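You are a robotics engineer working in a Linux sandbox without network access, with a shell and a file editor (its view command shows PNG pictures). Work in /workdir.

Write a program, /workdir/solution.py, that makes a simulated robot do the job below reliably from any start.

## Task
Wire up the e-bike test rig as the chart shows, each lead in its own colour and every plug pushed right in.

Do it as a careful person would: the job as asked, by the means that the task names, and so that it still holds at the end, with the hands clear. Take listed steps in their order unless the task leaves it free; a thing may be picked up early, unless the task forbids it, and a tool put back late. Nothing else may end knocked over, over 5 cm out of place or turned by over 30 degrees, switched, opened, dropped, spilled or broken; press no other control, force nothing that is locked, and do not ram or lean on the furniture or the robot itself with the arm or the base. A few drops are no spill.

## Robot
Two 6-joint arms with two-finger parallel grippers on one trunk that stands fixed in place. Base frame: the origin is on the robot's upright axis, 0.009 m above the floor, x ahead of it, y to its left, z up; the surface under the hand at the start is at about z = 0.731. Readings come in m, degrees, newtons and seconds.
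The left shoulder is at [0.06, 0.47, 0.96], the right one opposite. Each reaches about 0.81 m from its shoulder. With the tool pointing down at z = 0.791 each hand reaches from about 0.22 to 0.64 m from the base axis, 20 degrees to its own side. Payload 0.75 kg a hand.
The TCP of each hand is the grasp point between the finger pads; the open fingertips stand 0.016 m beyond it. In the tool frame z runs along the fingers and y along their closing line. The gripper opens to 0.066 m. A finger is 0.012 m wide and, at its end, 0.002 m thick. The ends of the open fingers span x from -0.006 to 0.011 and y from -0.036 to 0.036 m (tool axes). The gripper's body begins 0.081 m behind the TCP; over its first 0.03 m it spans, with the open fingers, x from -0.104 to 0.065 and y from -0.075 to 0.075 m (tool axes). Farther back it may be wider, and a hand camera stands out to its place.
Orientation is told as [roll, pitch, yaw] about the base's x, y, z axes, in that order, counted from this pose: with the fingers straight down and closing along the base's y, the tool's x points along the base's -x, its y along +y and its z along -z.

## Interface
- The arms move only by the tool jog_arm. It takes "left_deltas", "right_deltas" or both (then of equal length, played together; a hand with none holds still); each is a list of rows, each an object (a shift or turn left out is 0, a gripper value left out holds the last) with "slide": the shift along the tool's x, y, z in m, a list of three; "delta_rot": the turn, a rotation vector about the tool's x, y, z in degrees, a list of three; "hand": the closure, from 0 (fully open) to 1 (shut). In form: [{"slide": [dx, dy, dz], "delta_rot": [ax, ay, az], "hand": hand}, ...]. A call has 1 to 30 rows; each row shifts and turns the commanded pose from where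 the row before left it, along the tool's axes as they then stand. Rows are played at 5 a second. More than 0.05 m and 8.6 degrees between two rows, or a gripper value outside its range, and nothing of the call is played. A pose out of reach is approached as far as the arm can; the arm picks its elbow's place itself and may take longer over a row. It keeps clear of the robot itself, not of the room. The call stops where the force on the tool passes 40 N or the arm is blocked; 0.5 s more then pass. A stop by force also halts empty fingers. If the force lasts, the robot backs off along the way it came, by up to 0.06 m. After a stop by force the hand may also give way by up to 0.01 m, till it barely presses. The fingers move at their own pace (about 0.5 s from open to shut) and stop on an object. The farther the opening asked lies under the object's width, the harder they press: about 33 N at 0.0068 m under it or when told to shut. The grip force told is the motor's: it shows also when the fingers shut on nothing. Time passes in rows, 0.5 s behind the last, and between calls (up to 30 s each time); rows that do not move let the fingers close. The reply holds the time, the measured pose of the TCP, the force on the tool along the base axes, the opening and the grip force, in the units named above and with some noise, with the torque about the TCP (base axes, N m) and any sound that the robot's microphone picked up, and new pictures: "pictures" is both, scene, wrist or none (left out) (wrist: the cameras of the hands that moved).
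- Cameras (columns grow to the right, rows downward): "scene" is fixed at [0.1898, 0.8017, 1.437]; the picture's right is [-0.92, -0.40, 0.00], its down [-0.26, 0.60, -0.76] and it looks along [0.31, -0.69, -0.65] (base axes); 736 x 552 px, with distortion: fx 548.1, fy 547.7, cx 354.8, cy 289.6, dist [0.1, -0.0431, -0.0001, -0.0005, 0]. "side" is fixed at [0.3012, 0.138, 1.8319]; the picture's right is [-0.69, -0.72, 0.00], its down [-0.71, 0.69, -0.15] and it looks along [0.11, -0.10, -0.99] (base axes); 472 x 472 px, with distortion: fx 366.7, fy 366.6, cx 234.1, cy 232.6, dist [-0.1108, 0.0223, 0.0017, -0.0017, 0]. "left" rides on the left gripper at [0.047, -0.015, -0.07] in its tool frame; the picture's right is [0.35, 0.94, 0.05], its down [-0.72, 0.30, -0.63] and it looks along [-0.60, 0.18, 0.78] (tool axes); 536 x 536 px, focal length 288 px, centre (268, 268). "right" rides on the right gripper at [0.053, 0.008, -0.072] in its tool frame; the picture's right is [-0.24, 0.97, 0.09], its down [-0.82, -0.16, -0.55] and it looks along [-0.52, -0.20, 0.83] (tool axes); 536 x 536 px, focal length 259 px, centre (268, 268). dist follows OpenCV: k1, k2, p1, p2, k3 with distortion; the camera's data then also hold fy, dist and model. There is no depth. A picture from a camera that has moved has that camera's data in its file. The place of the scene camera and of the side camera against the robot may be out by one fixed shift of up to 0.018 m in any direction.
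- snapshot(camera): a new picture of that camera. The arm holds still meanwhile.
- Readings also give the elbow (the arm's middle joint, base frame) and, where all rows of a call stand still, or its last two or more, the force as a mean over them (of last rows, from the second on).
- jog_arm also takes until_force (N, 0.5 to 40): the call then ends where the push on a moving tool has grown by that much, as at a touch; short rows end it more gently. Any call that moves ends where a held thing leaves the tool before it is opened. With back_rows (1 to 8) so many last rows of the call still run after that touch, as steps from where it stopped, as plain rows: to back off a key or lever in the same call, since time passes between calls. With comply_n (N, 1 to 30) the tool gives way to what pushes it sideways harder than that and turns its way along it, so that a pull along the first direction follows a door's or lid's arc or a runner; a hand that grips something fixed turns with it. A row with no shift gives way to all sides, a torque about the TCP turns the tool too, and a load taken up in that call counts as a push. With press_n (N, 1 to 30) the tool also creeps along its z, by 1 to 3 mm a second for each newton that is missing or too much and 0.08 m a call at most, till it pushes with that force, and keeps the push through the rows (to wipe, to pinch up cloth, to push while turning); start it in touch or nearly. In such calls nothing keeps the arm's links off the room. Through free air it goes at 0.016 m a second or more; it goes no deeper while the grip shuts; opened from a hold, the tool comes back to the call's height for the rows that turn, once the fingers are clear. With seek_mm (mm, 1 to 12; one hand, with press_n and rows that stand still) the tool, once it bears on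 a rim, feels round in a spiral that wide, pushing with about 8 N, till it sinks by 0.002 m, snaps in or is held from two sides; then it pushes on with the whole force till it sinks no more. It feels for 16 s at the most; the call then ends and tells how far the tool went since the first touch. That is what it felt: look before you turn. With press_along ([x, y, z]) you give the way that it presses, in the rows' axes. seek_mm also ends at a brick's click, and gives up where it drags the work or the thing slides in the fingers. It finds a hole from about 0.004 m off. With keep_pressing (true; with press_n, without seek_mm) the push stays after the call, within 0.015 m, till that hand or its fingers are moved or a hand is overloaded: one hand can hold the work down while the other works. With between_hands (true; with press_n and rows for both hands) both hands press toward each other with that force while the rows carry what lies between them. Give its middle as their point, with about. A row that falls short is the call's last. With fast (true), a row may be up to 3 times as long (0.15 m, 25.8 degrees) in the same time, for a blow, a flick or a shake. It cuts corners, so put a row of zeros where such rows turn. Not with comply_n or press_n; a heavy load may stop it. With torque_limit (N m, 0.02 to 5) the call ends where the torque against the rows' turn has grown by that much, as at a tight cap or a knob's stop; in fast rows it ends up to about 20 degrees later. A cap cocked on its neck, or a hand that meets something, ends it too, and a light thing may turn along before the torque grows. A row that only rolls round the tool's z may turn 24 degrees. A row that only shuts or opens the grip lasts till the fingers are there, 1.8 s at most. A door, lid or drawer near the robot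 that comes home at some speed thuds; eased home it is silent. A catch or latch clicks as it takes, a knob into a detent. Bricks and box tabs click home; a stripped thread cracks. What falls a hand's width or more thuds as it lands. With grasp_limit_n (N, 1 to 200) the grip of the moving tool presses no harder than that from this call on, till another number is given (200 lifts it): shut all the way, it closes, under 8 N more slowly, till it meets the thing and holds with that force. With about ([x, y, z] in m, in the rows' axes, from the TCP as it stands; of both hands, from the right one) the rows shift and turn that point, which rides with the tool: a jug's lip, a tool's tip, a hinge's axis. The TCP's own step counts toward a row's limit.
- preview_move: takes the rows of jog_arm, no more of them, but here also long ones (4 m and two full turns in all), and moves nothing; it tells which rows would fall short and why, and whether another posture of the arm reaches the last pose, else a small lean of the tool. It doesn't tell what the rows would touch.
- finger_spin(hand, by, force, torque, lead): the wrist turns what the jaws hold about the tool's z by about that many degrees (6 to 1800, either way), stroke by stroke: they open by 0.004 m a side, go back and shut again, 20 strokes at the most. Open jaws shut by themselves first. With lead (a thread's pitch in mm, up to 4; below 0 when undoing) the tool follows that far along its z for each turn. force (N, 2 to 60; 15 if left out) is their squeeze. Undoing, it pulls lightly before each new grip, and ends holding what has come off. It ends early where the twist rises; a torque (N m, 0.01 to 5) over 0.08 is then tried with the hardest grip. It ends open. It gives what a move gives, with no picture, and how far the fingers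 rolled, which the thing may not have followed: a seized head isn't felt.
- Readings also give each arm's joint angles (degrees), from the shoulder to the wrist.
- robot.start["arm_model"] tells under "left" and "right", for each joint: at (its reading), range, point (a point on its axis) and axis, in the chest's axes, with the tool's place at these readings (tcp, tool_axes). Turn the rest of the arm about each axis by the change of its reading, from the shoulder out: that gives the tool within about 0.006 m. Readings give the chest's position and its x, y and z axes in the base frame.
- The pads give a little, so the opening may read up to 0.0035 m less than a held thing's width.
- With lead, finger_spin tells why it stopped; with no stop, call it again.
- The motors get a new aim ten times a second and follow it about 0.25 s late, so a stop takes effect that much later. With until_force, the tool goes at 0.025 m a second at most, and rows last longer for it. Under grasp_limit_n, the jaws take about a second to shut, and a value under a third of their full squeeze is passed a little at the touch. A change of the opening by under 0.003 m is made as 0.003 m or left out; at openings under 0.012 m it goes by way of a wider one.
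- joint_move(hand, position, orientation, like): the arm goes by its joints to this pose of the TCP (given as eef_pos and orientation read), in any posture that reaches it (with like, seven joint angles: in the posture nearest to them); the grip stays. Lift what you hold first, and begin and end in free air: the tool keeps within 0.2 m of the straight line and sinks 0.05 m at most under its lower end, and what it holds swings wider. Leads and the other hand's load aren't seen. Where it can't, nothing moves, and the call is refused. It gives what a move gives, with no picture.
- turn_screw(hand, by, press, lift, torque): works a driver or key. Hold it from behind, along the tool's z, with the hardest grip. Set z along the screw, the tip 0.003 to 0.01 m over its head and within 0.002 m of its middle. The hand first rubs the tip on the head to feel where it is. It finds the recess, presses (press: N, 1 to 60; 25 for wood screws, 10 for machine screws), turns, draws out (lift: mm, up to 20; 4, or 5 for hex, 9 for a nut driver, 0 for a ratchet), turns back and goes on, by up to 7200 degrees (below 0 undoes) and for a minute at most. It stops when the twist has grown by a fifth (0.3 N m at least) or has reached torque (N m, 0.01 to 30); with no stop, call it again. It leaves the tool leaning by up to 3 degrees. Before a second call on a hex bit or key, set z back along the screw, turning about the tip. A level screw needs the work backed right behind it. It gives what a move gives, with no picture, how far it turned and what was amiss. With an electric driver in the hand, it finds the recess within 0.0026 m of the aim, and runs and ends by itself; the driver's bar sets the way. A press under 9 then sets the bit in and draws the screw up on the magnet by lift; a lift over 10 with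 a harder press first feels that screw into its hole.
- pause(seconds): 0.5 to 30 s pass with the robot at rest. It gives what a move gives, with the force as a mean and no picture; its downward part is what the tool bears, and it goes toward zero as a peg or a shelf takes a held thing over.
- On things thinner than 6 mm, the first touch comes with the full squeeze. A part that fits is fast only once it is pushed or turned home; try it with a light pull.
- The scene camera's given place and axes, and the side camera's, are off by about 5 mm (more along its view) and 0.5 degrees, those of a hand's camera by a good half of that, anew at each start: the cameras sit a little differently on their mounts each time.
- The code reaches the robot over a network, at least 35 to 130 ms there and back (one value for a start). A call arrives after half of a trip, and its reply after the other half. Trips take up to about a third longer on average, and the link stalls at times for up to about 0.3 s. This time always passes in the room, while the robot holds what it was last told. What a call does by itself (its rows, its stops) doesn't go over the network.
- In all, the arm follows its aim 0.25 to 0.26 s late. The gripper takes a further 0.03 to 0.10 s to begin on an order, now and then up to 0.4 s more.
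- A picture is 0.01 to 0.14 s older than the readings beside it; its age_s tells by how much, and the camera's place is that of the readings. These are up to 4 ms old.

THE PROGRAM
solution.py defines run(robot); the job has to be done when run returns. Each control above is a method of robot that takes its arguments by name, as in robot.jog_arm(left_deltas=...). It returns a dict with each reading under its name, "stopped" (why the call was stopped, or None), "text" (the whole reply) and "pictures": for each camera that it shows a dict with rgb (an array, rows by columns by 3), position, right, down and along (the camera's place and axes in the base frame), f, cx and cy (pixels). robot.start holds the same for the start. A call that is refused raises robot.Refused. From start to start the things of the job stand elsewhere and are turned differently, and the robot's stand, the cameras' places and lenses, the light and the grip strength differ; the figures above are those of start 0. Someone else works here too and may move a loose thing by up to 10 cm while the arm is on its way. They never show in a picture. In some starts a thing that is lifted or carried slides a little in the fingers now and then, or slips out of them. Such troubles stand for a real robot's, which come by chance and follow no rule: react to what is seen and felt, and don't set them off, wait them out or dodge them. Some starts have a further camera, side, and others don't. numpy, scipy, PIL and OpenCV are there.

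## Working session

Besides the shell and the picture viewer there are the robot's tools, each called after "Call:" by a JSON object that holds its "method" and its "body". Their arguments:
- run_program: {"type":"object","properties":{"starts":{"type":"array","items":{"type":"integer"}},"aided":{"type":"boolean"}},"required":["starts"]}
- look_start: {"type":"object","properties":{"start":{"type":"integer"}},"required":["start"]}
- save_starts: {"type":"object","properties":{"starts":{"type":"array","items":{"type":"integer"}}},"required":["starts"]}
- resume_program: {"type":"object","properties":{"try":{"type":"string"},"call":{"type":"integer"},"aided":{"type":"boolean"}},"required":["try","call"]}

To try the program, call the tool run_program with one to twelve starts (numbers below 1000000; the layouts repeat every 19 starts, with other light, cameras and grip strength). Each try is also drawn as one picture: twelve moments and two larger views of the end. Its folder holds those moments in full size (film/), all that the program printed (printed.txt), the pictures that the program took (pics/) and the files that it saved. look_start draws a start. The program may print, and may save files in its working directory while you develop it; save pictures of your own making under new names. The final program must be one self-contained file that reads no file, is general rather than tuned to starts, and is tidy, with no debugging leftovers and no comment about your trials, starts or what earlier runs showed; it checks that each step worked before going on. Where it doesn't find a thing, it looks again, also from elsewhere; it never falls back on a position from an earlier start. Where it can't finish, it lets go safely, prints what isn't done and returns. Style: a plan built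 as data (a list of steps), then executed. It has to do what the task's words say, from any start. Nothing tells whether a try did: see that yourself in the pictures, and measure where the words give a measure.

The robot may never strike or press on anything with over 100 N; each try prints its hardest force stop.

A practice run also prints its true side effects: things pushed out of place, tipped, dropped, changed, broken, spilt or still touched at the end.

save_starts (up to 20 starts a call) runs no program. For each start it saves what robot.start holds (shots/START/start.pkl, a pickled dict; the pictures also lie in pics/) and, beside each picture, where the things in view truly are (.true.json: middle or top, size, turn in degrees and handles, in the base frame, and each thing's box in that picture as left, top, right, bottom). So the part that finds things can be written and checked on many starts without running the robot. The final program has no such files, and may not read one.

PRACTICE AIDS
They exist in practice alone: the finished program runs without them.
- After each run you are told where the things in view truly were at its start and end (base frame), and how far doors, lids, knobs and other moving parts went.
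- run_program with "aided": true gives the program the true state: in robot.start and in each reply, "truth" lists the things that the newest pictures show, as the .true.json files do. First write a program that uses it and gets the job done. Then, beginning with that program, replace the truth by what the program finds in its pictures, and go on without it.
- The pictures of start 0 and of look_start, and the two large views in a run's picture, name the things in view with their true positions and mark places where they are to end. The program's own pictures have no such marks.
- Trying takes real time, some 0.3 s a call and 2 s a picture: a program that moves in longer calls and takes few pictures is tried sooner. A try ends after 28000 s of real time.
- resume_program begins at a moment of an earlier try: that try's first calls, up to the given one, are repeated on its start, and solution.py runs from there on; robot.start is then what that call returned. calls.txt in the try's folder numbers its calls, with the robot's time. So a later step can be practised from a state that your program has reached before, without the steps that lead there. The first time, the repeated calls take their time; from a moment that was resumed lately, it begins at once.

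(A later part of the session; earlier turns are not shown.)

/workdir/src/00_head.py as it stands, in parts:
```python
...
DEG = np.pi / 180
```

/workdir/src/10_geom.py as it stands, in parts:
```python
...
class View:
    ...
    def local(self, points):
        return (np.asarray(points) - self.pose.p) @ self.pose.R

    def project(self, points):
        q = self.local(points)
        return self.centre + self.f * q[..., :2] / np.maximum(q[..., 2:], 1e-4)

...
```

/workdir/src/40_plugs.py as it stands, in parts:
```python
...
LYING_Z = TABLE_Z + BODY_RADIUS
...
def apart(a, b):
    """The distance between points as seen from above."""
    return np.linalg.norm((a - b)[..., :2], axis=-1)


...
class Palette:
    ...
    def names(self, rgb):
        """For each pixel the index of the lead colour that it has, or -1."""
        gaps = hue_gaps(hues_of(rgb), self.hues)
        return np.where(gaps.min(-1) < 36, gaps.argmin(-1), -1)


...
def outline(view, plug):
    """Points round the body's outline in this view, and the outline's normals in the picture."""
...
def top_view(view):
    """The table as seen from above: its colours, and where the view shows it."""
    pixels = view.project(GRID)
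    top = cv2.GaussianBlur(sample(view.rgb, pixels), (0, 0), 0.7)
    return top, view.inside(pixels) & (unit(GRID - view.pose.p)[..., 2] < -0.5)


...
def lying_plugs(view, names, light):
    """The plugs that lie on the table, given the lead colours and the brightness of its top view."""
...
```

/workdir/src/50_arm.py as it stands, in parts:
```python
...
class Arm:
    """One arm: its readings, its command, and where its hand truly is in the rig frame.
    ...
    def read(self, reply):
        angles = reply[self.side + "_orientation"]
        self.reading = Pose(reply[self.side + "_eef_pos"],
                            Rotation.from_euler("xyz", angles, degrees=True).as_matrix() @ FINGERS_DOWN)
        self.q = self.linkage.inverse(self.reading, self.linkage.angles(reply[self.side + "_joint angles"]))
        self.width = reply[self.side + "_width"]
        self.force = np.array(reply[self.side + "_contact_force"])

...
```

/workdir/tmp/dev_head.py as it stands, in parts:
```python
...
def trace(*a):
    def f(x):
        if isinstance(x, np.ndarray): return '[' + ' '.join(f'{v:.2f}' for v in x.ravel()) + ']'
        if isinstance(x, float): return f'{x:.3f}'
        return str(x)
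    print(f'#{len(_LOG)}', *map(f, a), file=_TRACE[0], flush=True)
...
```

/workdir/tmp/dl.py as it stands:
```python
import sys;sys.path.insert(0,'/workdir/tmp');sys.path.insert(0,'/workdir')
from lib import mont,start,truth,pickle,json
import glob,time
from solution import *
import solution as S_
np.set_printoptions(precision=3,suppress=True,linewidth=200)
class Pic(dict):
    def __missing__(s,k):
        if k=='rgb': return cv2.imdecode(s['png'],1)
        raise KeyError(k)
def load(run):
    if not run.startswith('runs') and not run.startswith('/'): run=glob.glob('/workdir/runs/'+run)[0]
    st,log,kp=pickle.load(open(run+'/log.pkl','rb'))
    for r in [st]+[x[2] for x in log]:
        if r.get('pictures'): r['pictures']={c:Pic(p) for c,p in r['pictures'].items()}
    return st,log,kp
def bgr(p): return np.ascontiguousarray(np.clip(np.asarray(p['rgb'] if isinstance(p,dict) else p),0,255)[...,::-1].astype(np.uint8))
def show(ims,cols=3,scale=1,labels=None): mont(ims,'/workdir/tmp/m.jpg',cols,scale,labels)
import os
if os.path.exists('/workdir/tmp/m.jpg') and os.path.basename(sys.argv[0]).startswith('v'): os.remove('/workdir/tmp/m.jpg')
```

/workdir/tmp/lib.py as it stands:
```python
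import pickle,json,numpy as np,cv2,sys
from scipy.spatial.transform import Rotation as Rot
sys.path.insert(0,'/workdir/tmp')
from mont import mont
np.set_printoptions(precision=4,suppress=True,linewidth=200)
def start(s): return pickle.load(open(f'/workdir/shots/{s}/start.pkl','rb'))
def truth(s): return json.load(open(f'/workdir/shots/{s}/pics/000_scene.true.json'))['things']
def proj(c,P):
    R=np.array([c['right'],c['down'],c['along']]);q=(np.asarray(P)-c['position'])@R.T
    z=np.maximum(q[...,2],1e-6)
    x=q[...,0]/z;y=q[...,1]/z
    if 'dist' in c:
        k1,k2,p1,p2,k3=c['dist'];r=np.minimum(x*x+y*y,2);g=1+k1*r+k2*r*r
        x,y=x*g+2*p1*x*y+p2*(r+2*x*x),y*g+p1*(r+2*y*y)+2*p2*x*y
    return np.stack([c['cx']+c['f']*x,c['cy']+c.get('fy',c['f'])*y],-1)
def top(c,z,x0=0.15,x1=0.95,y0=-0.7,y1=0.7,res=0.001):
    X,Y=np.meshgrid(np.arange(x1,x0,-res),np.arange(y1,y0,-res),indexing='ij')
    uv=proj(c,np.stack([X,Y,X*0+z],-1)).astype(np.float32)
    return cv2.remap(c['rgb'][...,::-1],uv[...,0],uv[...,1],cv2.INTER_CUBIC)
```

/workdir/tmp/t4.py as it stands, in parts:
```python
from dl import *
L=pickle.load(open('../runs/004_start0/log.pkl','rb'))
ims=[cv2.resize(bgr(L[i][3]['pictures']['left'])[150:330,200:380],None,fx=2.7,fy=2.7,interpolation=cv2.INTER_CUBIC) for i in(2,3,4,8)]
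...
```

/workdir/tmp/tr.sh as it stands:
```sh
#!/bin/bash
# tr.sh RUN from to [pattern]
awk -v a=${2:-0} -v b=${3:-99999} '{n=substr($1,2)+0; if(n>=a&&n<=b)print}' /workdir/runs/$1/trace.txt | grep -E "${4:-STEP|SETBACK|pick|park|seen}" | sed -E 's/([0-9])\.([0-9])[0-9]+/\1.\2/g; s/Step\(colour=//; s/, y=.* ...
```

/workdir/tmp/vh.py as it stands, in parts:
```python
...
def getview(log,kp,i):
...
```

```bash
cd /workdir/tmp; cat > vl.py <<'EOF'
from vh import *
# vl.py RUN colour x y half ids... : zoom on a table point, with the fits of the present code
st,log,kp=load(sys.argv[1]);col=sys.argv[2];ims=[];lab=[];half=float(sys.argv[3])/1e3
for a in sys.argv[4:]:
    if ',' in a: P=np.r_[np.array(eval(a))/1e3,LYING_Z];continue
    i=int(a);v=getview(log,kp,i);top,shown=top_view(v);names=np.where(shown,v.palette.names(top),-1)
    ps=[p for p in lying_plugs(v,names,top.max(axis=2)) if p.colour==col and apart(p.middle,P)<.04]
    size=400;c=v.project(P);k=size/2/(half*v.f/v.local(P)[2]);A=np.array([[k,0,size/2-k*c[0]],[0,k,size/2-k*c[1]]]);im=cv2.warpAffine(bgr(v.rgb),A,(size,size),flags=cv2.INTER_CUBIC)
    for p in ps:
        print(i,p.middle*1e3,round(p.heading/DEG),round(p.axis[2]/DEG),round(p.share,2),'cam',v.pose.p*1e3)
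        for u in v.project(np.r_[outline(v,p)[0],[p.tip]]): cv2.circle(im,tuple(np.round((A@np.r_[u,1])*16).astype(int).tolist()),14,(255,255,0),-1,cv2.LINE_AA,4)
    ims.append(im);lab.append(i)
show(ims,min(4,len(ims)),1,lab)
EOF
python3 vl.py 024_start8 purple 50 -165,-27 62 67 68 84 -110,-91 115 117 119 121
```

```text
62 [-165.137  -31.465  -30.32 ] 37 0 0.62 cam [-146.298   99.996  303.15 ]
67 [-164.982  -27.014  -28.349] 30 0 0.97 cam [-122.513 -100.46   307.805]
68 [-170.741  -30.075    0.544] 35 19 0.75 cam [-182.663  -30.636  143.086]
84 [-168.022  -28.01     0.608] 34 10 0.76 cam [-162.6    -16.972  133.082]
115 [-111.434  -91.998  -27.48 ] 4 0 0.67 cam [-123.972 -109.848  307.934]
117 [-110.493  -91.171  -28.444] -14 0 0.81 cam [-145.592 -296.97   305.784]
```

View /workdir/tmp/m.jpg

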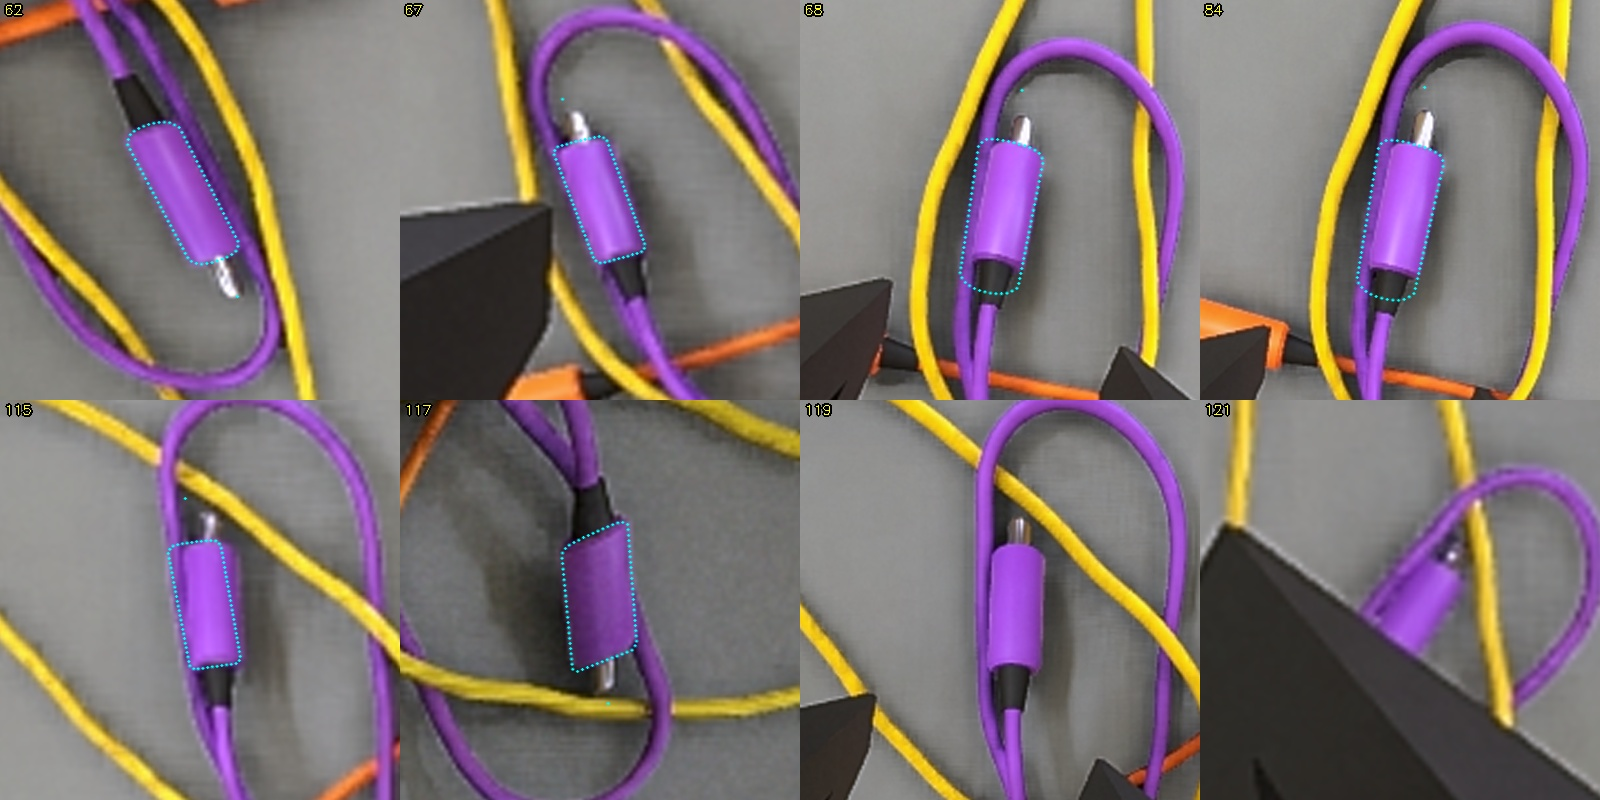

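```bash
cd /workdir/tmp; ./tr.sh 024_start8 171 232 'held|entry|grasp|push|!!' 130 70; ./tr.sh 024_start8 233 281 'held|!!' 130 70
```

```text
#177 grasp 2.0 24.0 11.1
#178 held 0.6 [1.4 0.5 6.9] [56.3 -0.1 10.3] tip [-267.2 -161.3 38.2] [-31.9 1.4] w 11.1
#179 held 0.6 [1.5 0.6 7.1] [56.7 0.0 7.5] tip [-39.5 -269.9 34.7] [0.2 2.7] w 11.1
#179 entry 1.3 0.0 [40.2 45.2 69.3 -8.9 54.9 -142.0]
#181 held 0.6 [-2.8 -2.1 14.9] [56.2 0.3 10.8] tip [-9.8 -265.3 -7.8] [-0.2 -2.1] w 11.1
#181 push 0.0 [-9.8 4.4 -7.8] [-6.0 -3.6 0.5] [5.4 0.4 9.2]
#182 push 0.0 [-12.1 -2.8 -12.6] [7.0 4.8 -2.0] [5.7 -1.8 12.8]
#183 push 0.0 [-11.3 -2.3 -6.0] [6.7 4.1 -3.3] [6.9 -0.2 18.9]
#184 push 0.0 [-13.6 -4.0 -6.5] [1.0 0.1 -2.3] [6.7 0.8 21.9]
#185 push 0.0 [-14.2 -4.2 -5.5] [1.1 0.4 -2.8] [7.9 2.9 24.9]
#186 push 0.0 [-14.4 -1.5 -2.7] [-0.2 0.4 -3.1] [8.2 5.1 27.5]
#187 push 0.0 [-12.6 -0.3 0.7] [-0.3 -0.1 -2.7] [8.4 5.8 28.6]
#188 push 0.0 [-10.4 0.9 4.1] [-3.0 -0.6 -1.0] [8.4 5.9 28.0]
#189 push 0.0 [-9.7 1.0 5.2] [-2.8 -1.4 -1.0] [8.5 5.4 25.9]
#190 push 0.0 [-9.0 1.6 6.2] [-3.4 -1.7 0.2] [8.5 4.8 23.1]
#191 push 0.0 [-6.7 2.0 7.7] [-4.8 -3.8 0.5] [8.6 3.9 19.9]
#192 push 0.0 [-4.5 1.6 8.2] [-3.3 -2.3 0.7] [8.8 2.9 16.1]
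#193 push 0.0 [-4.1 0.2 2.4] [-5.0 -3.2 2.2] [8.9 2.0 12.1]
#194 push 0.0 [-3.7 0.4 2.4] [-5.6 -2.2 0.9] [8.9 1.9 10.9]
#195 push 0.0 [-2.0 0.2 0.1] [-6.2 -3.6 1.3] [8.9 1.6 9.7]
#196 push 0.0 [-0.0 0.8 0.7] [-7.9 -3.8 0.3] [8.9 1.5 9.7]
#197 push 0.0 [0.0 1.4 -0.4] [-7.5 -4.2 1.9] [9.0 1.1 9.5]
#198 push 0.0 [-0.0 1.7 -0.7] [-10.1 -4.8 1.3] [9.1 0.4 9.8]
#199 push 0.0 [-0.0 1.8 -0.9] [-9.5 -5.6 1.4] [9.2 -0.4 10.2]
#200 push 0.0 [0.0 1.9 -0.9] [-6.6 -2.1 1.7] [9.3 -1.3 10.7]
#201 push 0.0 [0.0 1.9 -0.9] [-5.0 -0.6 1.2] [9.6 -2.2 11.2]
#202 push 0.0 [0.0 1.9 -0.9] [-5.1 -0.6 0.5] [9.9 -3.0 11.7]
#203 push 0.0 [-0.0 1.9 -0.9] [-5.1 -0.9 2.8] [10.3 -3.9 12.1]
#204 push 0.0 [-0.0 1.9 -0.9] [0.1 2.4 0.6] [10.6 -4.7 12.6]
#205 push 0.0 [0.0 1.8 -1.0] [1.1 2.0 0.9] [10.9 -5.5 13.1]
#206 push 0.0 [0.0 1.8 -1.0] [1.3 4.7 1.2] [11.2 -6.3 13.6]
#207 held 0.6 [-0.2 -0.1 9.4] [56.5 -0.0 9.0] tip [1.2 -269.7 5.9] [1.1 1.1] w 11.1
#211 held 0.6 [-2.9 -2.1 15.1] [56.2 0.2 10.9] tip [-8.0 -267.8 -3.0] [-0.2 -2.1] w 11.1
#211 push 0.0 [-8.0 1.9 -3.0] [-5.0 -2.7 0.6] [5.3 0.9 9.3]
#212 push 0.0 [-8.6 -4.3 -11.9] [7.6 4.4 -2.9] [5.4 -0.1 11.6]
#213 push 0.0 [-10.4 -3.8 -8.1] [2.4 1.3 -3.5] [5.7 2.0 18.6]
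#214 push 0.0 [-11.9 -2.8 -3.8] [1.4 0.9 -2.6] [6.7 4.0 23.6]
#215 push 0.0 [-12.4 -1.6 -1.6] [-0.1 0.0 -3.5] [7.5 5.4 26.5]
#216 push 0.0 [-11.6 -1.1 0.7] [-0.2 -1.1 -1.9] [7.9 6.3 28.2]
#217 push 0.0 [-9.1 0.5 5.6] [-0.0 0.1 -2.5] [7.8 6.8 28.8]
#218 push 0.0 [-8.3 1.0 6.7] [-1.8 -1.4 -1.9] [7.8 6.5 27.0]
#219 push 0.0 [-8.1 1.1 6.8] [-1.4 -0.8 -1.7] [7.9 6.0 24.7]
#220 push 0.0 [-6.7 1.9 8.5] [-3.4 -2.1 0.1] [8.0 5.4 22.4]
#221 push 0.0 [-4.6 3.2 9.9] [-4.5 -3.2 0.8] [8.1 4.5 19.2]
#222 push 0.0 [-2.0 2.6 10.3] [-2.7 -2.1 2.1] [8.3 2.9 15.5]
#223 push 0.0 [-0.9 1.2 7.1] [-3.0 -1.6 1.5] [8.4 1.6 11.6]
#224 push 0.0 [-0.6 -0.6 3.3] [-5.1 -3.0 0.1] [8.5 1.1 9.4]
#225 push 0.0 [-0.0 0.0 1.8] [-8.1 -2.8 1.2] [8.4 1.4 9.0]
#226 push 0.0 [-0.0 0.4 1.3] [-9.1 -3.7 1.5] [8.4 1.5 9.3]
#227 push 0.0 [0.1 0.5 1.0] [-10.0 -5.0 0.1] [8.4 1.3 9.9]
#228 push 0.0 [0.0 0.6 0.9] [-10.5 -5.4 1.4] [8.5 1.0 10.6]
#229 push 0.0 [0.0 0.6 1.0] [-10.0 -4.9 -0.2] [8.8 0.8 11.3]
#230 push 0.0 [0.0 0.8 1.0] [-10.2 -4.1 0.4] [9.0 0.6 12.0]
#231 push 0.0 [0.0 0.8 1.1] [-11.0 -5.8 -0.9] [9.3 0.3 12.5]
#232 push 0.0 [0.0 0.8 1.1] [-10.9 -5.1 0.3] [9.6 -0.0 13.1]
#236 held 0.6 [-0.8 -0.7 11.3] [56.7 0.0 8.0] tip [0.8 -269.6 7.1] [0.8 2.2] w 11.1
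#240 held 0.6 [-4.7 -3.7 20.0] [56.5 0.3 9.3] tip [-8.9 -266.7 -7.6] [-0.2 0.5] w 11.1
#262 held 0.7 [-7.5 -5.7 25.5] [55.9 0.2 12.5] tip [-3.6 -266.2 -10.1] [0.9 -3.7] w 11.1
#266 held 0.5 [-0.9 -1.0 12.2] [56.4 -0.1 9.7] tip [-3.4 -274.1 21.8] [0.4 2.6] w 11.1
#279 held 0.6 [-0.8 -0.7 11.3] [56.7 0.0 7.6] tip [0.9 -268.9 7.9] [-0.3 1.4] w 11.1
```

```bash
cd /workdir/tmp; python3 vh.py 024_start8 4 400 178 179 181 207 211 236 240 262; ./tr.sh 024_start8 296 720 'held|grasp' 130 70
```

```text
#304 grasp -3.0 24.0 11.6
#305 held 0.7 [1.8 -0.9 12.6] [50.5 -0.0 27.0] tip [-111.0 -274.1 32.1] [-48.4 -3.1] w 11.6
#306 held 0.9 [1.7 -0.9 13.0] [50.2 -0.0 27.6] tip [-39.8 -272.4 28.9] [-0.4 -0.5] w 11.6
#308 held 0.8 [2.4 -0.3 11.1] [50.7 -0.1 26.5] tip [-7.6 -268.7 3.5] [-0.0 1.2] w 11.6
#343 grasp 4.5 24.0 11.3
#344 held 0.7 [1.4 -0.9 7.1] [55.9 0.2 12.1] tip [-57.8 389.8 37.5] [51.7 -0.1] w 11.3
#351 held 0.8 [1.2 -1.0 6.7] [56.1 -0.0 11.5] tip [-62.7 -190.8 41.7] [-25.9 17.1] w 11.1
#358 held 0.8 [0.6 -0.9 6.9] [55.7 -0.0 13.1] tip [-62.4 -133.7 42.7] [-0.1 15.4] w 11.1
#359 held 0.8 [0.4 -0.7 7.3] [55.5 -0.9 14.2] tip [-38.0 -186.0 33.4] [-0.0 -0.9] w 11.1
#361 held 1.0 [-0.5 -0.5 7.8] [55.4 -0.4 14.4] tip [-6.7 -186.8 2.7] [-0.7 -0.1] w 11.1
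#378 held 0.8 [-7.1 0.6 14.5] [55.5 -0.4 14.1] tip [-2.8 -195.3 -7.1] [-0.4 -1.7] w 11.1
#383 held 1.0 [-0.9 -0.4 8.2] [55.2 -0.5 15.1] tip [-3.3 -179.8 9.5] [-1.1 -0.4] w 11.1
#404 held 1.0 [-1.2 -0.4 8.4] [55.0 -0.5 15.7] tip [1.4 -192.2 5.5] [-1.9 -0.4] w 11.1
#409 held 1.0 [-1.1 -0.4 8.4] [55.0 -0.3 15.9] tip [-8.4 -186.6 1.4] [-0.6 -0.2] w 11.1
#427 held 0.8 [-4.0 -0.0 11.1] [55.1 -0.3 15.6] tip [-0.4 -191.6 -5.3] [-0.7 -1.5] w 11.1
#432 held 1.0 [-1.5 -0.4 8.6] [54.9 -0.3 16.1] tip [-6.7 -185.1 4.4] [-0.4 -0.5] w 11.1
#458 grasp -3.0 24.0 11.3
#459 held 0.9 [0.8 0.0 13.2] [51.8 -0.2 24.4] tip [-132.8 149.5 28.6] [57.0 0.2] w 11.3
#460 held 0.9 [0.8 -0.1 12.8] [51.0 -0.4 26.1] tip [-40.1 -98.4 30.0] [0.1 -1.9] w 11.3
#462 held 0.9 [1.4 -0.3 11.9] [51.5 -0.1 24.9] tip [-5.9 -100.7 3.3] [-0.2 1.0] w 11.3
#493 grasp 2.0 24.0 11.6
#494 held 0.6 [-2.2 0.0 13.1] [56.2 0.0 10.7] tip [-58.9 15.7 33.3] [56.1 0.5] w 11.6
#495 held 0.6 [1.3 -0.6 9.9] [55.0 0.1 16.0] tip [-35.9 99.4 35.7] [0.3 -5.1] w 11.6
#497 held 0.9 [-0.4 -0.3 11.7] [56.1 -0.1 11.1] tip [-7.6 99.9 4.4] [0.3 2.9] w 11.6
#528 grasp -3.0 24.0 11.1
#529 held 1.0 [2.1 -0.0 13.1] [51.9 0.2 24.1] tip [-101.2 48.6 31.0] [57.2 0.6] w 11.1
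#530 held 0.9 [2.2 -0.2 12.8] [52.2 0.1 23.5] tip [-39.4 184.8 35.1] [0.8 1.1] w 11.1
#532 held 1.0 [2.2 -0.2 12.7] [51.9 0.2 24.1] tip [-8.0 184.6 1.4] [0.2 -0.1] w 11.1
#563 grasp -3.0 24.0 11.1
#564 held 1.0 [2.8 -0.0 13.8] [52.2 -0.0 23.5] tip [-193.8 287.7 34.6] [56.8 0.7] w 11.1
#565 held 0.9 [3.0 -0.2 12.8] [51.6 -0.0 24.8] tip [-38.2 -20.5 33.8] [0.1 -1.1] w 11.1
#567 held 0.9 [3.0 -0.2 12.9] [51.6 -0.1 24.7] tip [-7.4 -20.0 -0.1] [0.1 -0.3] w 11.1
#600 grasp -3.0 24.0 11.1
#601 held 1.0 [2.4 -0.2 11.8] [54.2 0.3 18.5] tip [-234.6 262.7 36.0] [56.6 0.5] w 11.1
#602 held 0.9 [2.1 -0.2 12.1] [54.2 -0.2 18.5] tip [-43.4 270.4 28.7] [0.6 -0.3] w 11.1
#604 held 1.0 [2.1 -0.2 11.8] [54.1 -0.0 18.7] tip [-6.9 268.2 1.2] [-0.1 -0.4] w 11.1
#634 grasp -3.0 24.0 11.1
#635 held 0.9 [1.8 -0.2 14.5] [52.6 -0.2 22.7] tip [-153.9 -55.4 30.0] [57.0 1.7] w 11.1
#636 held 0.9 [1.9 -0.3 14.6] [53.5 0.2 20.4] tip [-38.8 -355.6 33.1] [-0.0 2.4] w 11.1
#638 held 0.9 [1.9 -0.2 14.4] [52.4 -0.4 23.0] tip [-8.1 -354.1 0.6] [0.3 -1.8] w 11.1
#673 grasp 2.0 24.0 11.1
#674 held 0.7 [0.0 -0.4 8.3] [55.4 0.2 14.3] tip [-243.3 -67.9 30.8] [56.5 -2.0] w 11.1
#675 held 0.7 [1.7 -0.9 6.3] [56.5 -0.1 9.1] tip [-35.7 -57.1 35.1] [0.8 5.1] w 11.1
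#677 held 0.8 [-1.0 -0.4 9.2] [56.4 -0.0 10.0] tip [-9.0 -60.7 -0.6] [0.0 1.1] w 11.1
#695 held 0.7 [-2.9 -0.2 10.6] [57.0 -0.2 5.4] tip [-0.2 -61.7 -2.7] [0.2 4.2] w 11.1
#700 held 0.8 [-0.8 -0.5 8.9] [56.5 0.0 9.4] tip [-6.4 -60.5 4.7] [-0.4 -0.6] w 11.1
```

View /workdir/tmp/m.jpg

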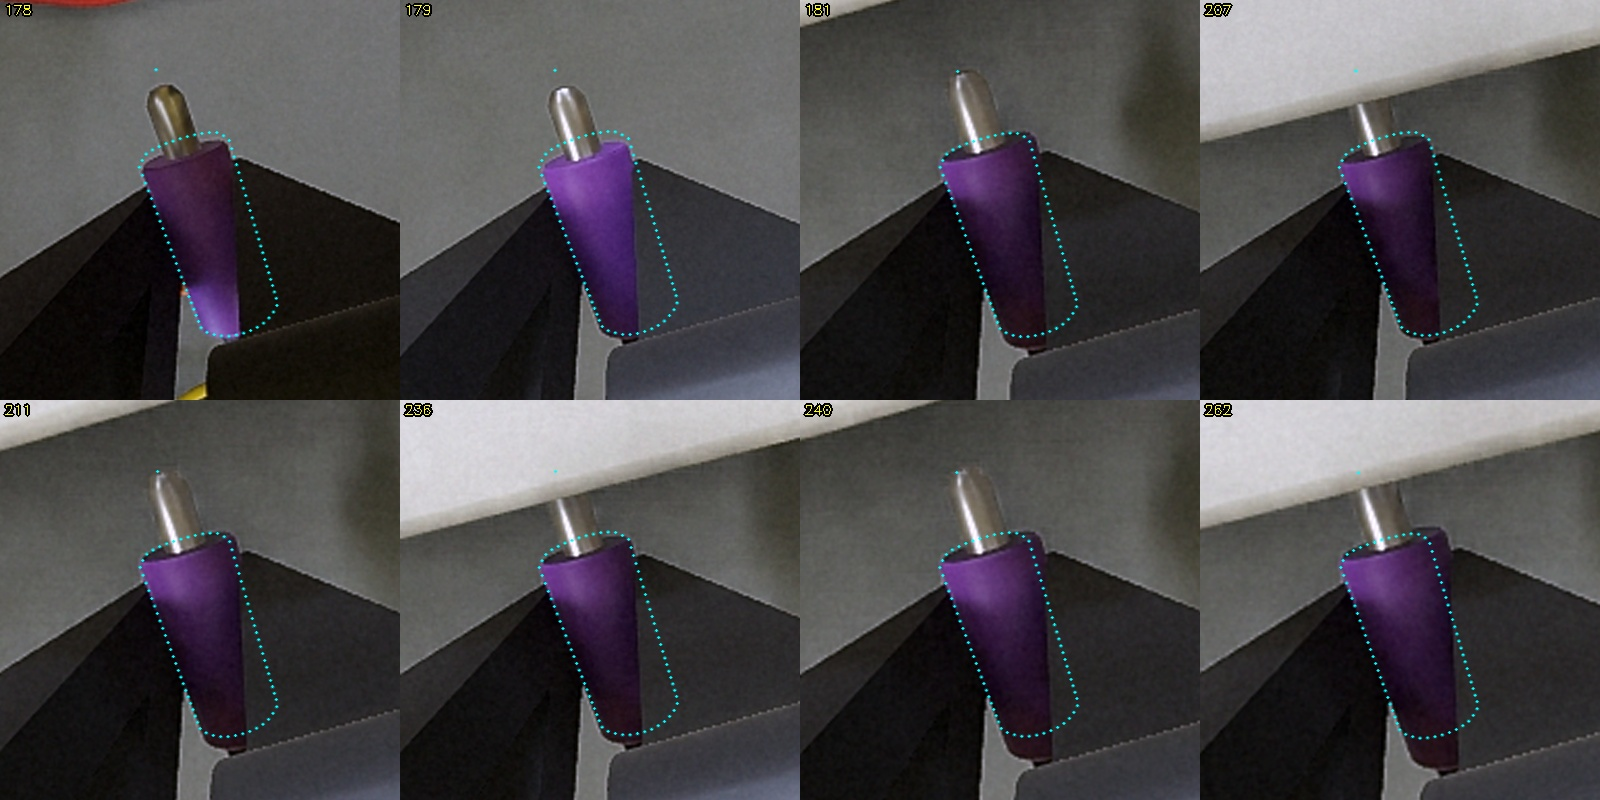

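```bash
cd /workdir/tmp; cat > t31.py <<'EOF'
import glob,re,sys,collections
import numpy as np
T=collections.defaultdict(list)
for d in sorted(glob.glob('/workdir/runs/*')):
    if int(d.split('/')[-1][:3])<int(sys.argv[1]): continue
    try: L=open(d+'/trace.txt').read().split('\n')
    except: continue
    cur=None
    for k,l in enumerate(L):
        w=l.split()
        if len(w)<2: continue
        if w[1]=='held': held=[float(x) for x in re.findall(r'-?\d+\.\d+',l)]
        if w[1]=='entry': cur=dict(n=0,tilt=held[6],id=d.split('/')[-1][:3]+'_'+d.split('start')[-1]+w[0],roll=float(w[3]));T[int(np.digitize(cur['tilt'],[7,16,21,28]))].append(cur)
        if w[1]=='push' and cur and L[k-1].split()[1]=='held': cur['n']+=1
        if w[1]=='STEP': cur=None
for k in sorted(T): print(k,len(T[k]),collections.Counter(c['n'] for c in T[k]),[(c['id'],c['n']) for c in T[k] if c['n']>1])
EOF
python3 t31.py 17; ./tr.sh 024_start8 345 380 'lower|push|!!' 130 70; python3 - <<'EOF'
import glob,pickle,numpy as np
from dl import *
o=[]
for f in sorted(glob.glob('/workdir/shots/*/start.pkl')):
    s=pickle.load(open(f,'rb'))
    for h in('left','right'): o.append(Arm(s,h).seat.p*1e3)
print(np.percentile(o,[0,10,25,50,75,90,100],axis=0).T, np.percentile(np.abs(o)[:,1],[0,10,25,50,75,90,100]))
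EOF
```

```text
1 9 Counter({2: 4, 1: 2, 4: 2, 3: 1}) [('020_0#518', 2), ('020_38#179', 3), ('024_8#179', 4), ('024_8#359', 4), ('024_8#675', 2), ('024_9#231', 2), ('024_9#617', 2)]
2 12 Counter({1: 12}) []
3 47 Counter({1: 44, 3: 2, 4: 1}) [('020_0#194', 3), ('020_38#329', 3), ('024_20#545', 4)]
4 33 Counter({1: 28, 2: 3, 4: 1, 0: 1}) [('020_0#417', 4), ('021_20#30', 2), ('022_20#33', 2), ('023_20#39', 2)]
#347 lower [1.2 -0.9 5.8 -0.4 0.0 0.1] [-1.4 2.5 3.8]
#348 lower [1.7 -1.2 3.7 -0.6 -0.0 0.1] [-0.4 -0.2 4.4]
#349 lower [3.0 -2.8 3.6 -0.7 -0.3 0.1] [-0.6 1.4 3.8]
#350 lower [3.5 -2.5 2.5 -0.7 -0.6 0.1] [1.5 -1.3 7.3]
#354 lower [1.8 -2.2 8.2 -0.6 -0.6 -0.3] [0.6 -1.2 3.3]
#355 lower [0.9 -2.0 4.9 -0.5 -0.1 0.3] [-2.4 4.5 2.9]
#356 lower [1.4 -2.1 2.4 -0.2 -0.4 -0.2] [-4.8 6.1 6.8]
#357 lower [2.8 -3.1 1.9 -0.8 -0.3 -0.3] [0.8 -1.8 9.0]
#361 push 0.0 [-6.4 -1.4 3.4] [-5.3 5.9 1.7] [4.6 -3.5 13.0]
#362 push 0.0 [-6.0 0.5 -1.0] [-3.5 4.4 2.0] [4.5 -2.9 11.5]
#363 push 0.0 [-5.2 0.1 -1.3] [-5.7 6.0 2.1] [4.6 -3.1 12.2]
#364 push 0.0 [-4.4 0.4 -0.9] [-5.3 6.1 1.3] [4.7 -3.2 13.0]
#365 push 0.0 [-3.2 -0.6 0.6] [-4.6 4.8 1.0] [5.0 -3.4 13.5]
#366 push 0.0 [-1.9 0.1 0.6] [-5.8 6.1 2.2] [5.0 -3.1 13.4]
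#367 push 0.0 [-0.9 0.2 -0.1] [-6.1 6.1 2.0] [5.0 -3.1 13.2]
#368 push 0.0 [0.4 0.0 0.4] [-5.2 5.7 1.4] [5.1 -3.2 13.3]
#369 push 0.0 [2.2 -0.2 0.4] [-5.8 6.6 2.0] [5.1 -3.2 13.3]
#370 push 0.0 [2.7 -0.7 -0.1] [-6.7 5.5 2.7] [5.1 -3.2 13.3]
#371 push 1.5 [2.7 -1.2 -0.5] [-5.2 2.9 0.9] [5.1 -3.1 13.3]
#372 push 3.0 [2.8 -1.1 -0.5] [-11.3 8.4 3.1] [5.0 -2.8 13.4]
#373 push 4.5 [2.9 -1.2 -0.6] [-10.3 2.5 2.1] [5.0 -2.6 13.4]
#374 push 6.0 [2.8 -2.6 -0.9] [-17.8 9.5 3.1] [5.0 -2.3 13.5]
#375 push 7.5 [2.8 -2.7 -0.9] [-19.2 8.1 2.9] [4.9 -1.4 13.8]
#376 push 9.0 [2.9 -2.8 -1.1] [-22.9 9.8 4.9] [4.8 -0.4 14.0]
#377 !! 598.3 stopped in row 2 (left hand): the arm was blocked; the commanded pose is now the measured one
[[ 42.568  47.285  49.285  51.765  53.861  56.306  58.967]
 [-20.823 -18.053 -14.941  -0.766  11.702  16.307  18.903]
 [-75.509 -74.247 -72.79  -70.953 -69.686 -68.961 -67.506]] [ 6.049  8.119  9.795 13.272 16.401 18.319 20.823]
```

```bash
cd /workdir/tmp; python3 vh.py 024_start8 4 400 351 361 378 383 404 409 427 432; ./tr.sh 024_start8 383 451 'push|!!|seen' 90 80 | awk 'NR%2==1'; ./tr.sh 024_start8 359 451 'cal' 90 80
```

```text
#383 push 0.0 [-3.3 4.9 9.5] [-4.3 4.9 1.7] [5.0 -3.5 12.4]
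#385 push 0.0 [0.2 -1.7 -0.4] [-0.4 -0.2 -0.1] [5.2 -5.4 10.4]
#387 push 0.0 [-0.0 -1.5 -0.7] [2.6 -1.8 -1.6] [5.1 -3.7 13.4]
#389 push 0.0 [-0.0 0.9 -2.4] [-3.4 2.9 -0.3] [5.0 -2.9 16.6]
#391 push 0.0 [-0.2 1.4 -3.1] [-0.0 -0.9 -2.1] [6.4 -4.0 21.6]
#393 push 0.0 [0.0 1.6 -1.1] [-1.1 1.4 -1.6] [7.4 -5.8 27.4]
#395 push 0.0 [1.8 -0.7 5.1] [-4.1 3.7 -1.5] [7.5 -6.6 28.7]
#397 push 1.5 [1.9 -3.3 9.1] [-5.1 1.1 -0.7] [7.4 -5.4 24.9]
#399 push 4.5 [1.7 -4.4 9.5] [-9.7 1.1 0.6] [7.1 -2.3 18.2]
#401 push 7.5 [2.0 -5.1 8.1] [-18.0 4.0 4.9] [6.8 1.5 11.6]
#403 !! 624.5 stopped in row 3 (left hand): the arm was blocked; the commanded pose is now
#410 push 0.0 [-6.0 -2.0 1.2] [1.3 -1.1 0.7] [5.8 -2.8 9.7]
#412 push 0.0 [-3.9 0.7 -2.7] [0.7 0.3 1.1] [5.6 -1.0 7.3]
#414 push 0.0 [-2.8 0.8 -4.4] [-6.0 4.6 1.8] [5.7 -2.3 9.8]
#416 push 0.0 [-1.2 0.1 -2.7] [-5.6 5.9 1.1] [5.8 -3.1 11.9]
#418 push 0.0 [1.2 0.4 -2.3] [-5.1 6.0 1.5] [5.8 -3.2 12.7]
#420 push 1.5 [1.8 -1.1 -1.5] [-7.4 3.4 1.8] [5.8 -3.1 12.7]
#422 push 4.5 [1.6 -1.7 -2.3] [-11.4 4.2 2.3] [5.7 -2.3 12.6]
#424 push 7.5 [1.8 -1.8 -2.4] [-17.8 4.9 3.9] [5.6 -1.2 12.6]
#426 !! 647.6 stopped in row 3 (left hand): the arm was blocked; the commanded pose is now
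#433 push 0.0 [-5.1 0.5 3.9] [-4.4 4.2 1.6] [5.4 -2.0 12.3]
#435 push 0.0 [-2.6 -0.2 5.3] [-5.0 5.0 1.9] [5.5 -2.9 12.9]
#437 push 0.0 [0.2 0.3 4.0] [-5.8 5.3 1.3] [5.6 -2.9 12.3]
#439 push 0.0 [1.3 -0.8 4.1] [-6.5 5.3 1.8] [5.6 -2.9 12.4]
#441 push 3.0 [1.4 -0.8 3.6] [-8.3 3.3 1.7] [5.5 -2.5 12.4]
#443 push 6.0 [3.8 1.0 1.6] [-12.4 2.8 -0.9] [5.5 -2.3 12.7]
#445 push 6.0 [7.1 1.1 0.8] [-19.1 13.2 5.1] [5.6 -2.8 13.3]
#447 push 6.0 [10.1 0.8 0.6] [-24.4 17.4 8.6] [5.6 -3.2 13.3]
#451 seen blue -0.1 1.0 [9.9 -0.4 -0.0] [-2.7 1.6]
#359 cal left 20 [0.5 1.2 0.3 -0.0 -0.1 0.1] 1.0
#361 cal left 11 [0.4 0.3 0.4 0.0 -0.0 0.0] 0.3
#378 cal left 12 [0.1 0.3 0.2 0.0 -0.0 0.0] 0.0
#383 cal left 13 [0.0 0.2 0.2 0.0 -0.0 0.0] 0.1
#404 cal left 13 [0.1 0.1 0.1 0.0 -0.0 0.0] 0.0
#409 cal left 11 [0.1 0.1 0.1 0.0 -0.0 0.0] 0.1
#427 cal left 11 [0.2 0.0 0.1 0.0 -0.0 -0.0] 0.0
#432 cal left 12 [0.2 0.4 0.0 -0.0 -0.0 -0.0] 0.2
#451 cal left 15 [-0.0 0.3 0.1 0.0 -0.1 0.0] 0.3
```

View /workdir/tmp/m.jpg

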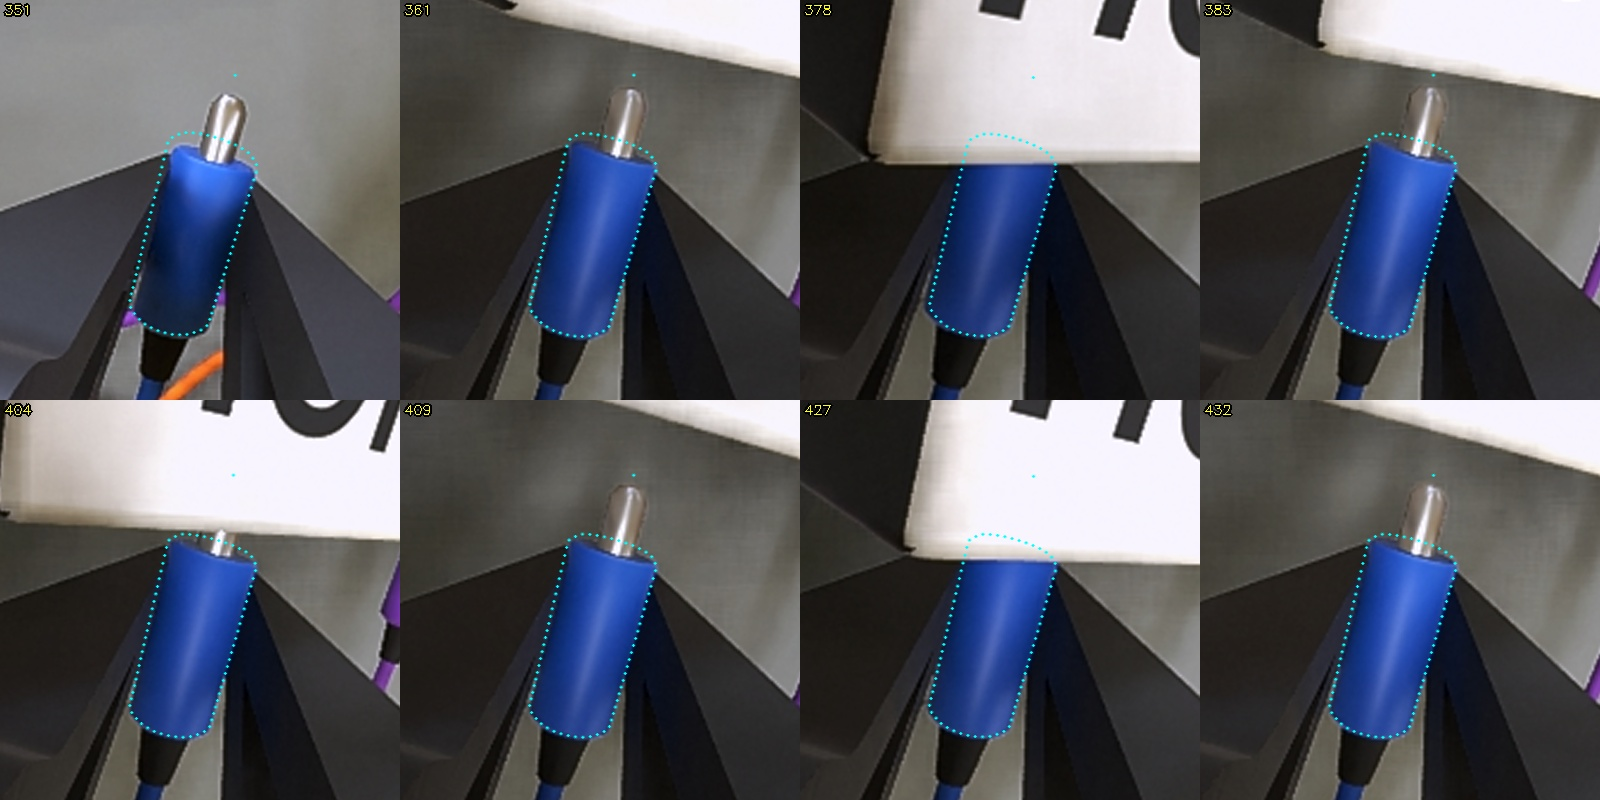

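```bash
cd /workdir/tmp; for d in ../runs/0{17,18,19,20,24}_*; do grep -H -B3 -A9 " retilt " $d/trace.txt | grep -E "retilt|held|lower" | sed -e 's#../runs/##; s#/trace.txt##; s#start##' | cut -c1-110; done | head -70
```

```text
024_20-#445 held 1.000 [4.98 -0.02 13.98] [54.67 -0.48 17.15] tip [-195.06 -310.90 35.26] [-55.87 1.34] w 11.3
024_20:#446 retilt 15.369 [-92.15 -269.80 -18.79] 0.000 39.000
024_20-#448 lower [-1.12 -0.28 2.69 -0.00 0.03 -0.08] [-3.20 -5.20 4.80]
024_20-#449 lower [1.80 1.52 2.81 0.17 -0.57 0.24] [-6.00 -5.00 3.40]
024_20-#450 lower [2.24 1.65 2.41 0.46 -0.67 -0.01] [2.70 2.30 5.50]
024_20-#451 lower [2.23 1.64 2.29 0.39 -0.76 -0.08] [1.30 1.80 6.10]
024_20-#452 held 0.984 [4.59 0.03 14.68] [54.33 0.02 18.19] tip [-57.20 -271.07 38.99] [-0.08 20.13] w 11.200
024_20:#453 retilt 15.318 [-90.66 -225.63 -18.79] 28.648 39.000
024_20-#455 lower [1.77 1.29 7.60 0.51 -0.45 0.00] [-3.50 -3.90 2.10]
024_20-#456 lower [0.19 0.93 3.17 0.12 -0.09 -0.02] [-3.00 -4.20 1.80]
024_20-#457 lower [1.24 1.77 2.27 0.20 -0.39 0.01] [-5.00 -4.50 2.60]
024_20-#458 lower [2.38 2.77 2.13 0.77 -0.77 0.23] [-1.50 -0.50 6.20]
024_20-#459 held 0.984 [4.44 0.05 14.53] [53.72 -0.00 19.93] tip [-60.32 -208.88 41.98] [26.05 18.32] w 11.200
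024_38-#383 held 0.968 [7.93 0.08 18.78] [25.30 0.05 51.41] tip [-61.69 84.26 20.92] [-16.48 -30.91] w 11.200
024_38:#384 retilt 4.668 [-88.70 284.55 -18.10] -28.648 29.000
024_38-#386 lower [0.32 -0.01 8.19 -0.00 -0.01 -0.06] [-7.60 -3.20 6.10]
024_38-#387 lower [0.06 1.34 5.38 -0.13 -0.07 0.18] [-7.80 -3.20 8.00]
024_38-#388 lower [0.15 1.84 4.19 -0.13 -0.08 0.37] [-7.50 -2.80 10.30]
024_38-#389 held 1.000 [8.99 0.40 18.76] [36.05 0.10 44.53] tip [-55.39 263.02 19.03] [-25.67 -21.34] w 11.200
024_38:#390 retilt 5.376 [-88.70 334.55 -18.10] -28.648 29.000
024_38-#392 lower [1.35 1.39 5.52 0.49 -0.12 0.28] [-3.50 -2.80 1.20]
024_38-#393 lower [1.64 1.06 5.07 0.21 -0.30 0.37] [-4.30 -3.10 4.40]
024_38-#394 lower [1.72 1.35 4.92 0.18 -0.50 0.02] [-2.60 -1.90 8.10]
024_38-#395 lower [1.90 1.72 3.90 0.02 -0.64 0.26] [-8.40 -3.70 11.40]
024_38-#396 held 1.000 [9.17 0.46 19.83] [39.22 0.36 41.76] tip [-52.16 314.62 23.64] [-26.68 -17.12] w 11.200
024_8-#344 held 0.741 [1.43 -0.97 7.13] [55.98 0.20 12.19] tip [-57.87 389.88 37.55] [51.73 -0.13] w 11.300
024_8:#345 retilt 13.938 [-88.70 -180.05 -18.10] -28.648 29.000
024_8-#347 lower [1.29 -0.95 5.89 -0.45 0.02 0.10] [-1.40 2.50 3.80]
024_8-#348 lower [1.72 -1.27 3.70 -0.69 -0.09 0.12] [-0.40 -0.20 4.40]
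024_8-#349 lower [3.07 -2.81 3.67 -0.74 -0.39 0.16] [-0.60 1.40 3.80]
024_8-#350 lower [3.53 -2.52 2.56 -0.75 -0.61 0.13] [1.50 -1.30 7.30]
024_8-#351 held 0.828 [1.25 -1.08 6.79] [56.13 -0.02 11.50] tip [-62.77 -190.86 41.73] [-25.96 17.18] w 11.100
024_8:#352 retilt 17.209 [-89.91 -134.80 -18.10] 0.000 29.000
024_8-#354 lower [1.84 -2.25 8.28 -0.61 -0.63 -0.30] [0.60 -1.20 3.30]
024_8-#355 lower [0.92 -2.05 4.90 -0.53 -0.12 0.33] [-2.40 4.50 2.90]
024_8-#356 lower [1.45 -2.16 2.48 -0.28 -0.42 -0.21] [-4.80 6.10 6.80]
024_8-#357 lower [2.80 -3.11 1.93 -0.80 -0.35 -0.30] [0.80 -1.80 9.00]
024_8-#358 held 0.818 [0.67 -0.97 6.98] [55.77 -0.01 13.14] tip [-62.41 -133.72 42.78] [-0.12 15.44] w 11.100
024_9-#218 held 0.807 [0.95 -1.23 6.23] [57.01 0.14 5.72] tip [-119.59 -22.89 40.08] [56.91 6.32] w 11.200
024_9:#219 retilt 2.287 [-86.76 171.11 -17.92] 28.648 19.000
024_9-#221 lower [-0.53 1.03 3.94 0.41 0.29 0.40] [-2.10 1.80 1.10]
024_9-#222 lower [1.32 -0.01 0.25 0.15 -0.20 0.03] [0.10 -0.60 1.50]
024_9-#223 lower [1.42 0.10 -0.05 0.15 -0.20 0.23] [-2.00 1.00 7.50]
024_9-#224 held 0.793 [0.81 -1.31 6.33] [56.86 -0.04 7.01] tip [-62.13 184.13 45.95] [27.12 12.39] w 11.200
024_9:#225 retilt 2.333 [-88.70 120.05 -18.10] 28.648 29.000
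024_9-#227 lower [-0.03 -0.88 5.14 0.31 0.12 -0.22] [-0.20 1.20 1.50]
024_9-#228 lower [-0.29 -0.14 2.02 0.42 0.09 0.13] [-3.60 1.10 5.80]
024_9-#229 lower [0.39 0.11 1.52 0.55 0.06 -0.13] [-4.90 2.00 9.70]
024_9-#230 held 0.862 [0.47 -1.19 6.82] [56.56 -0.19 9.17] tip [-65.40 133.94 44.43] [26.17 19.34] w 11.200grep: ../runs/017_*/trace.txt: No such file or directory
grep: ../runs/018_*/trace.txt: No such file or directory
```

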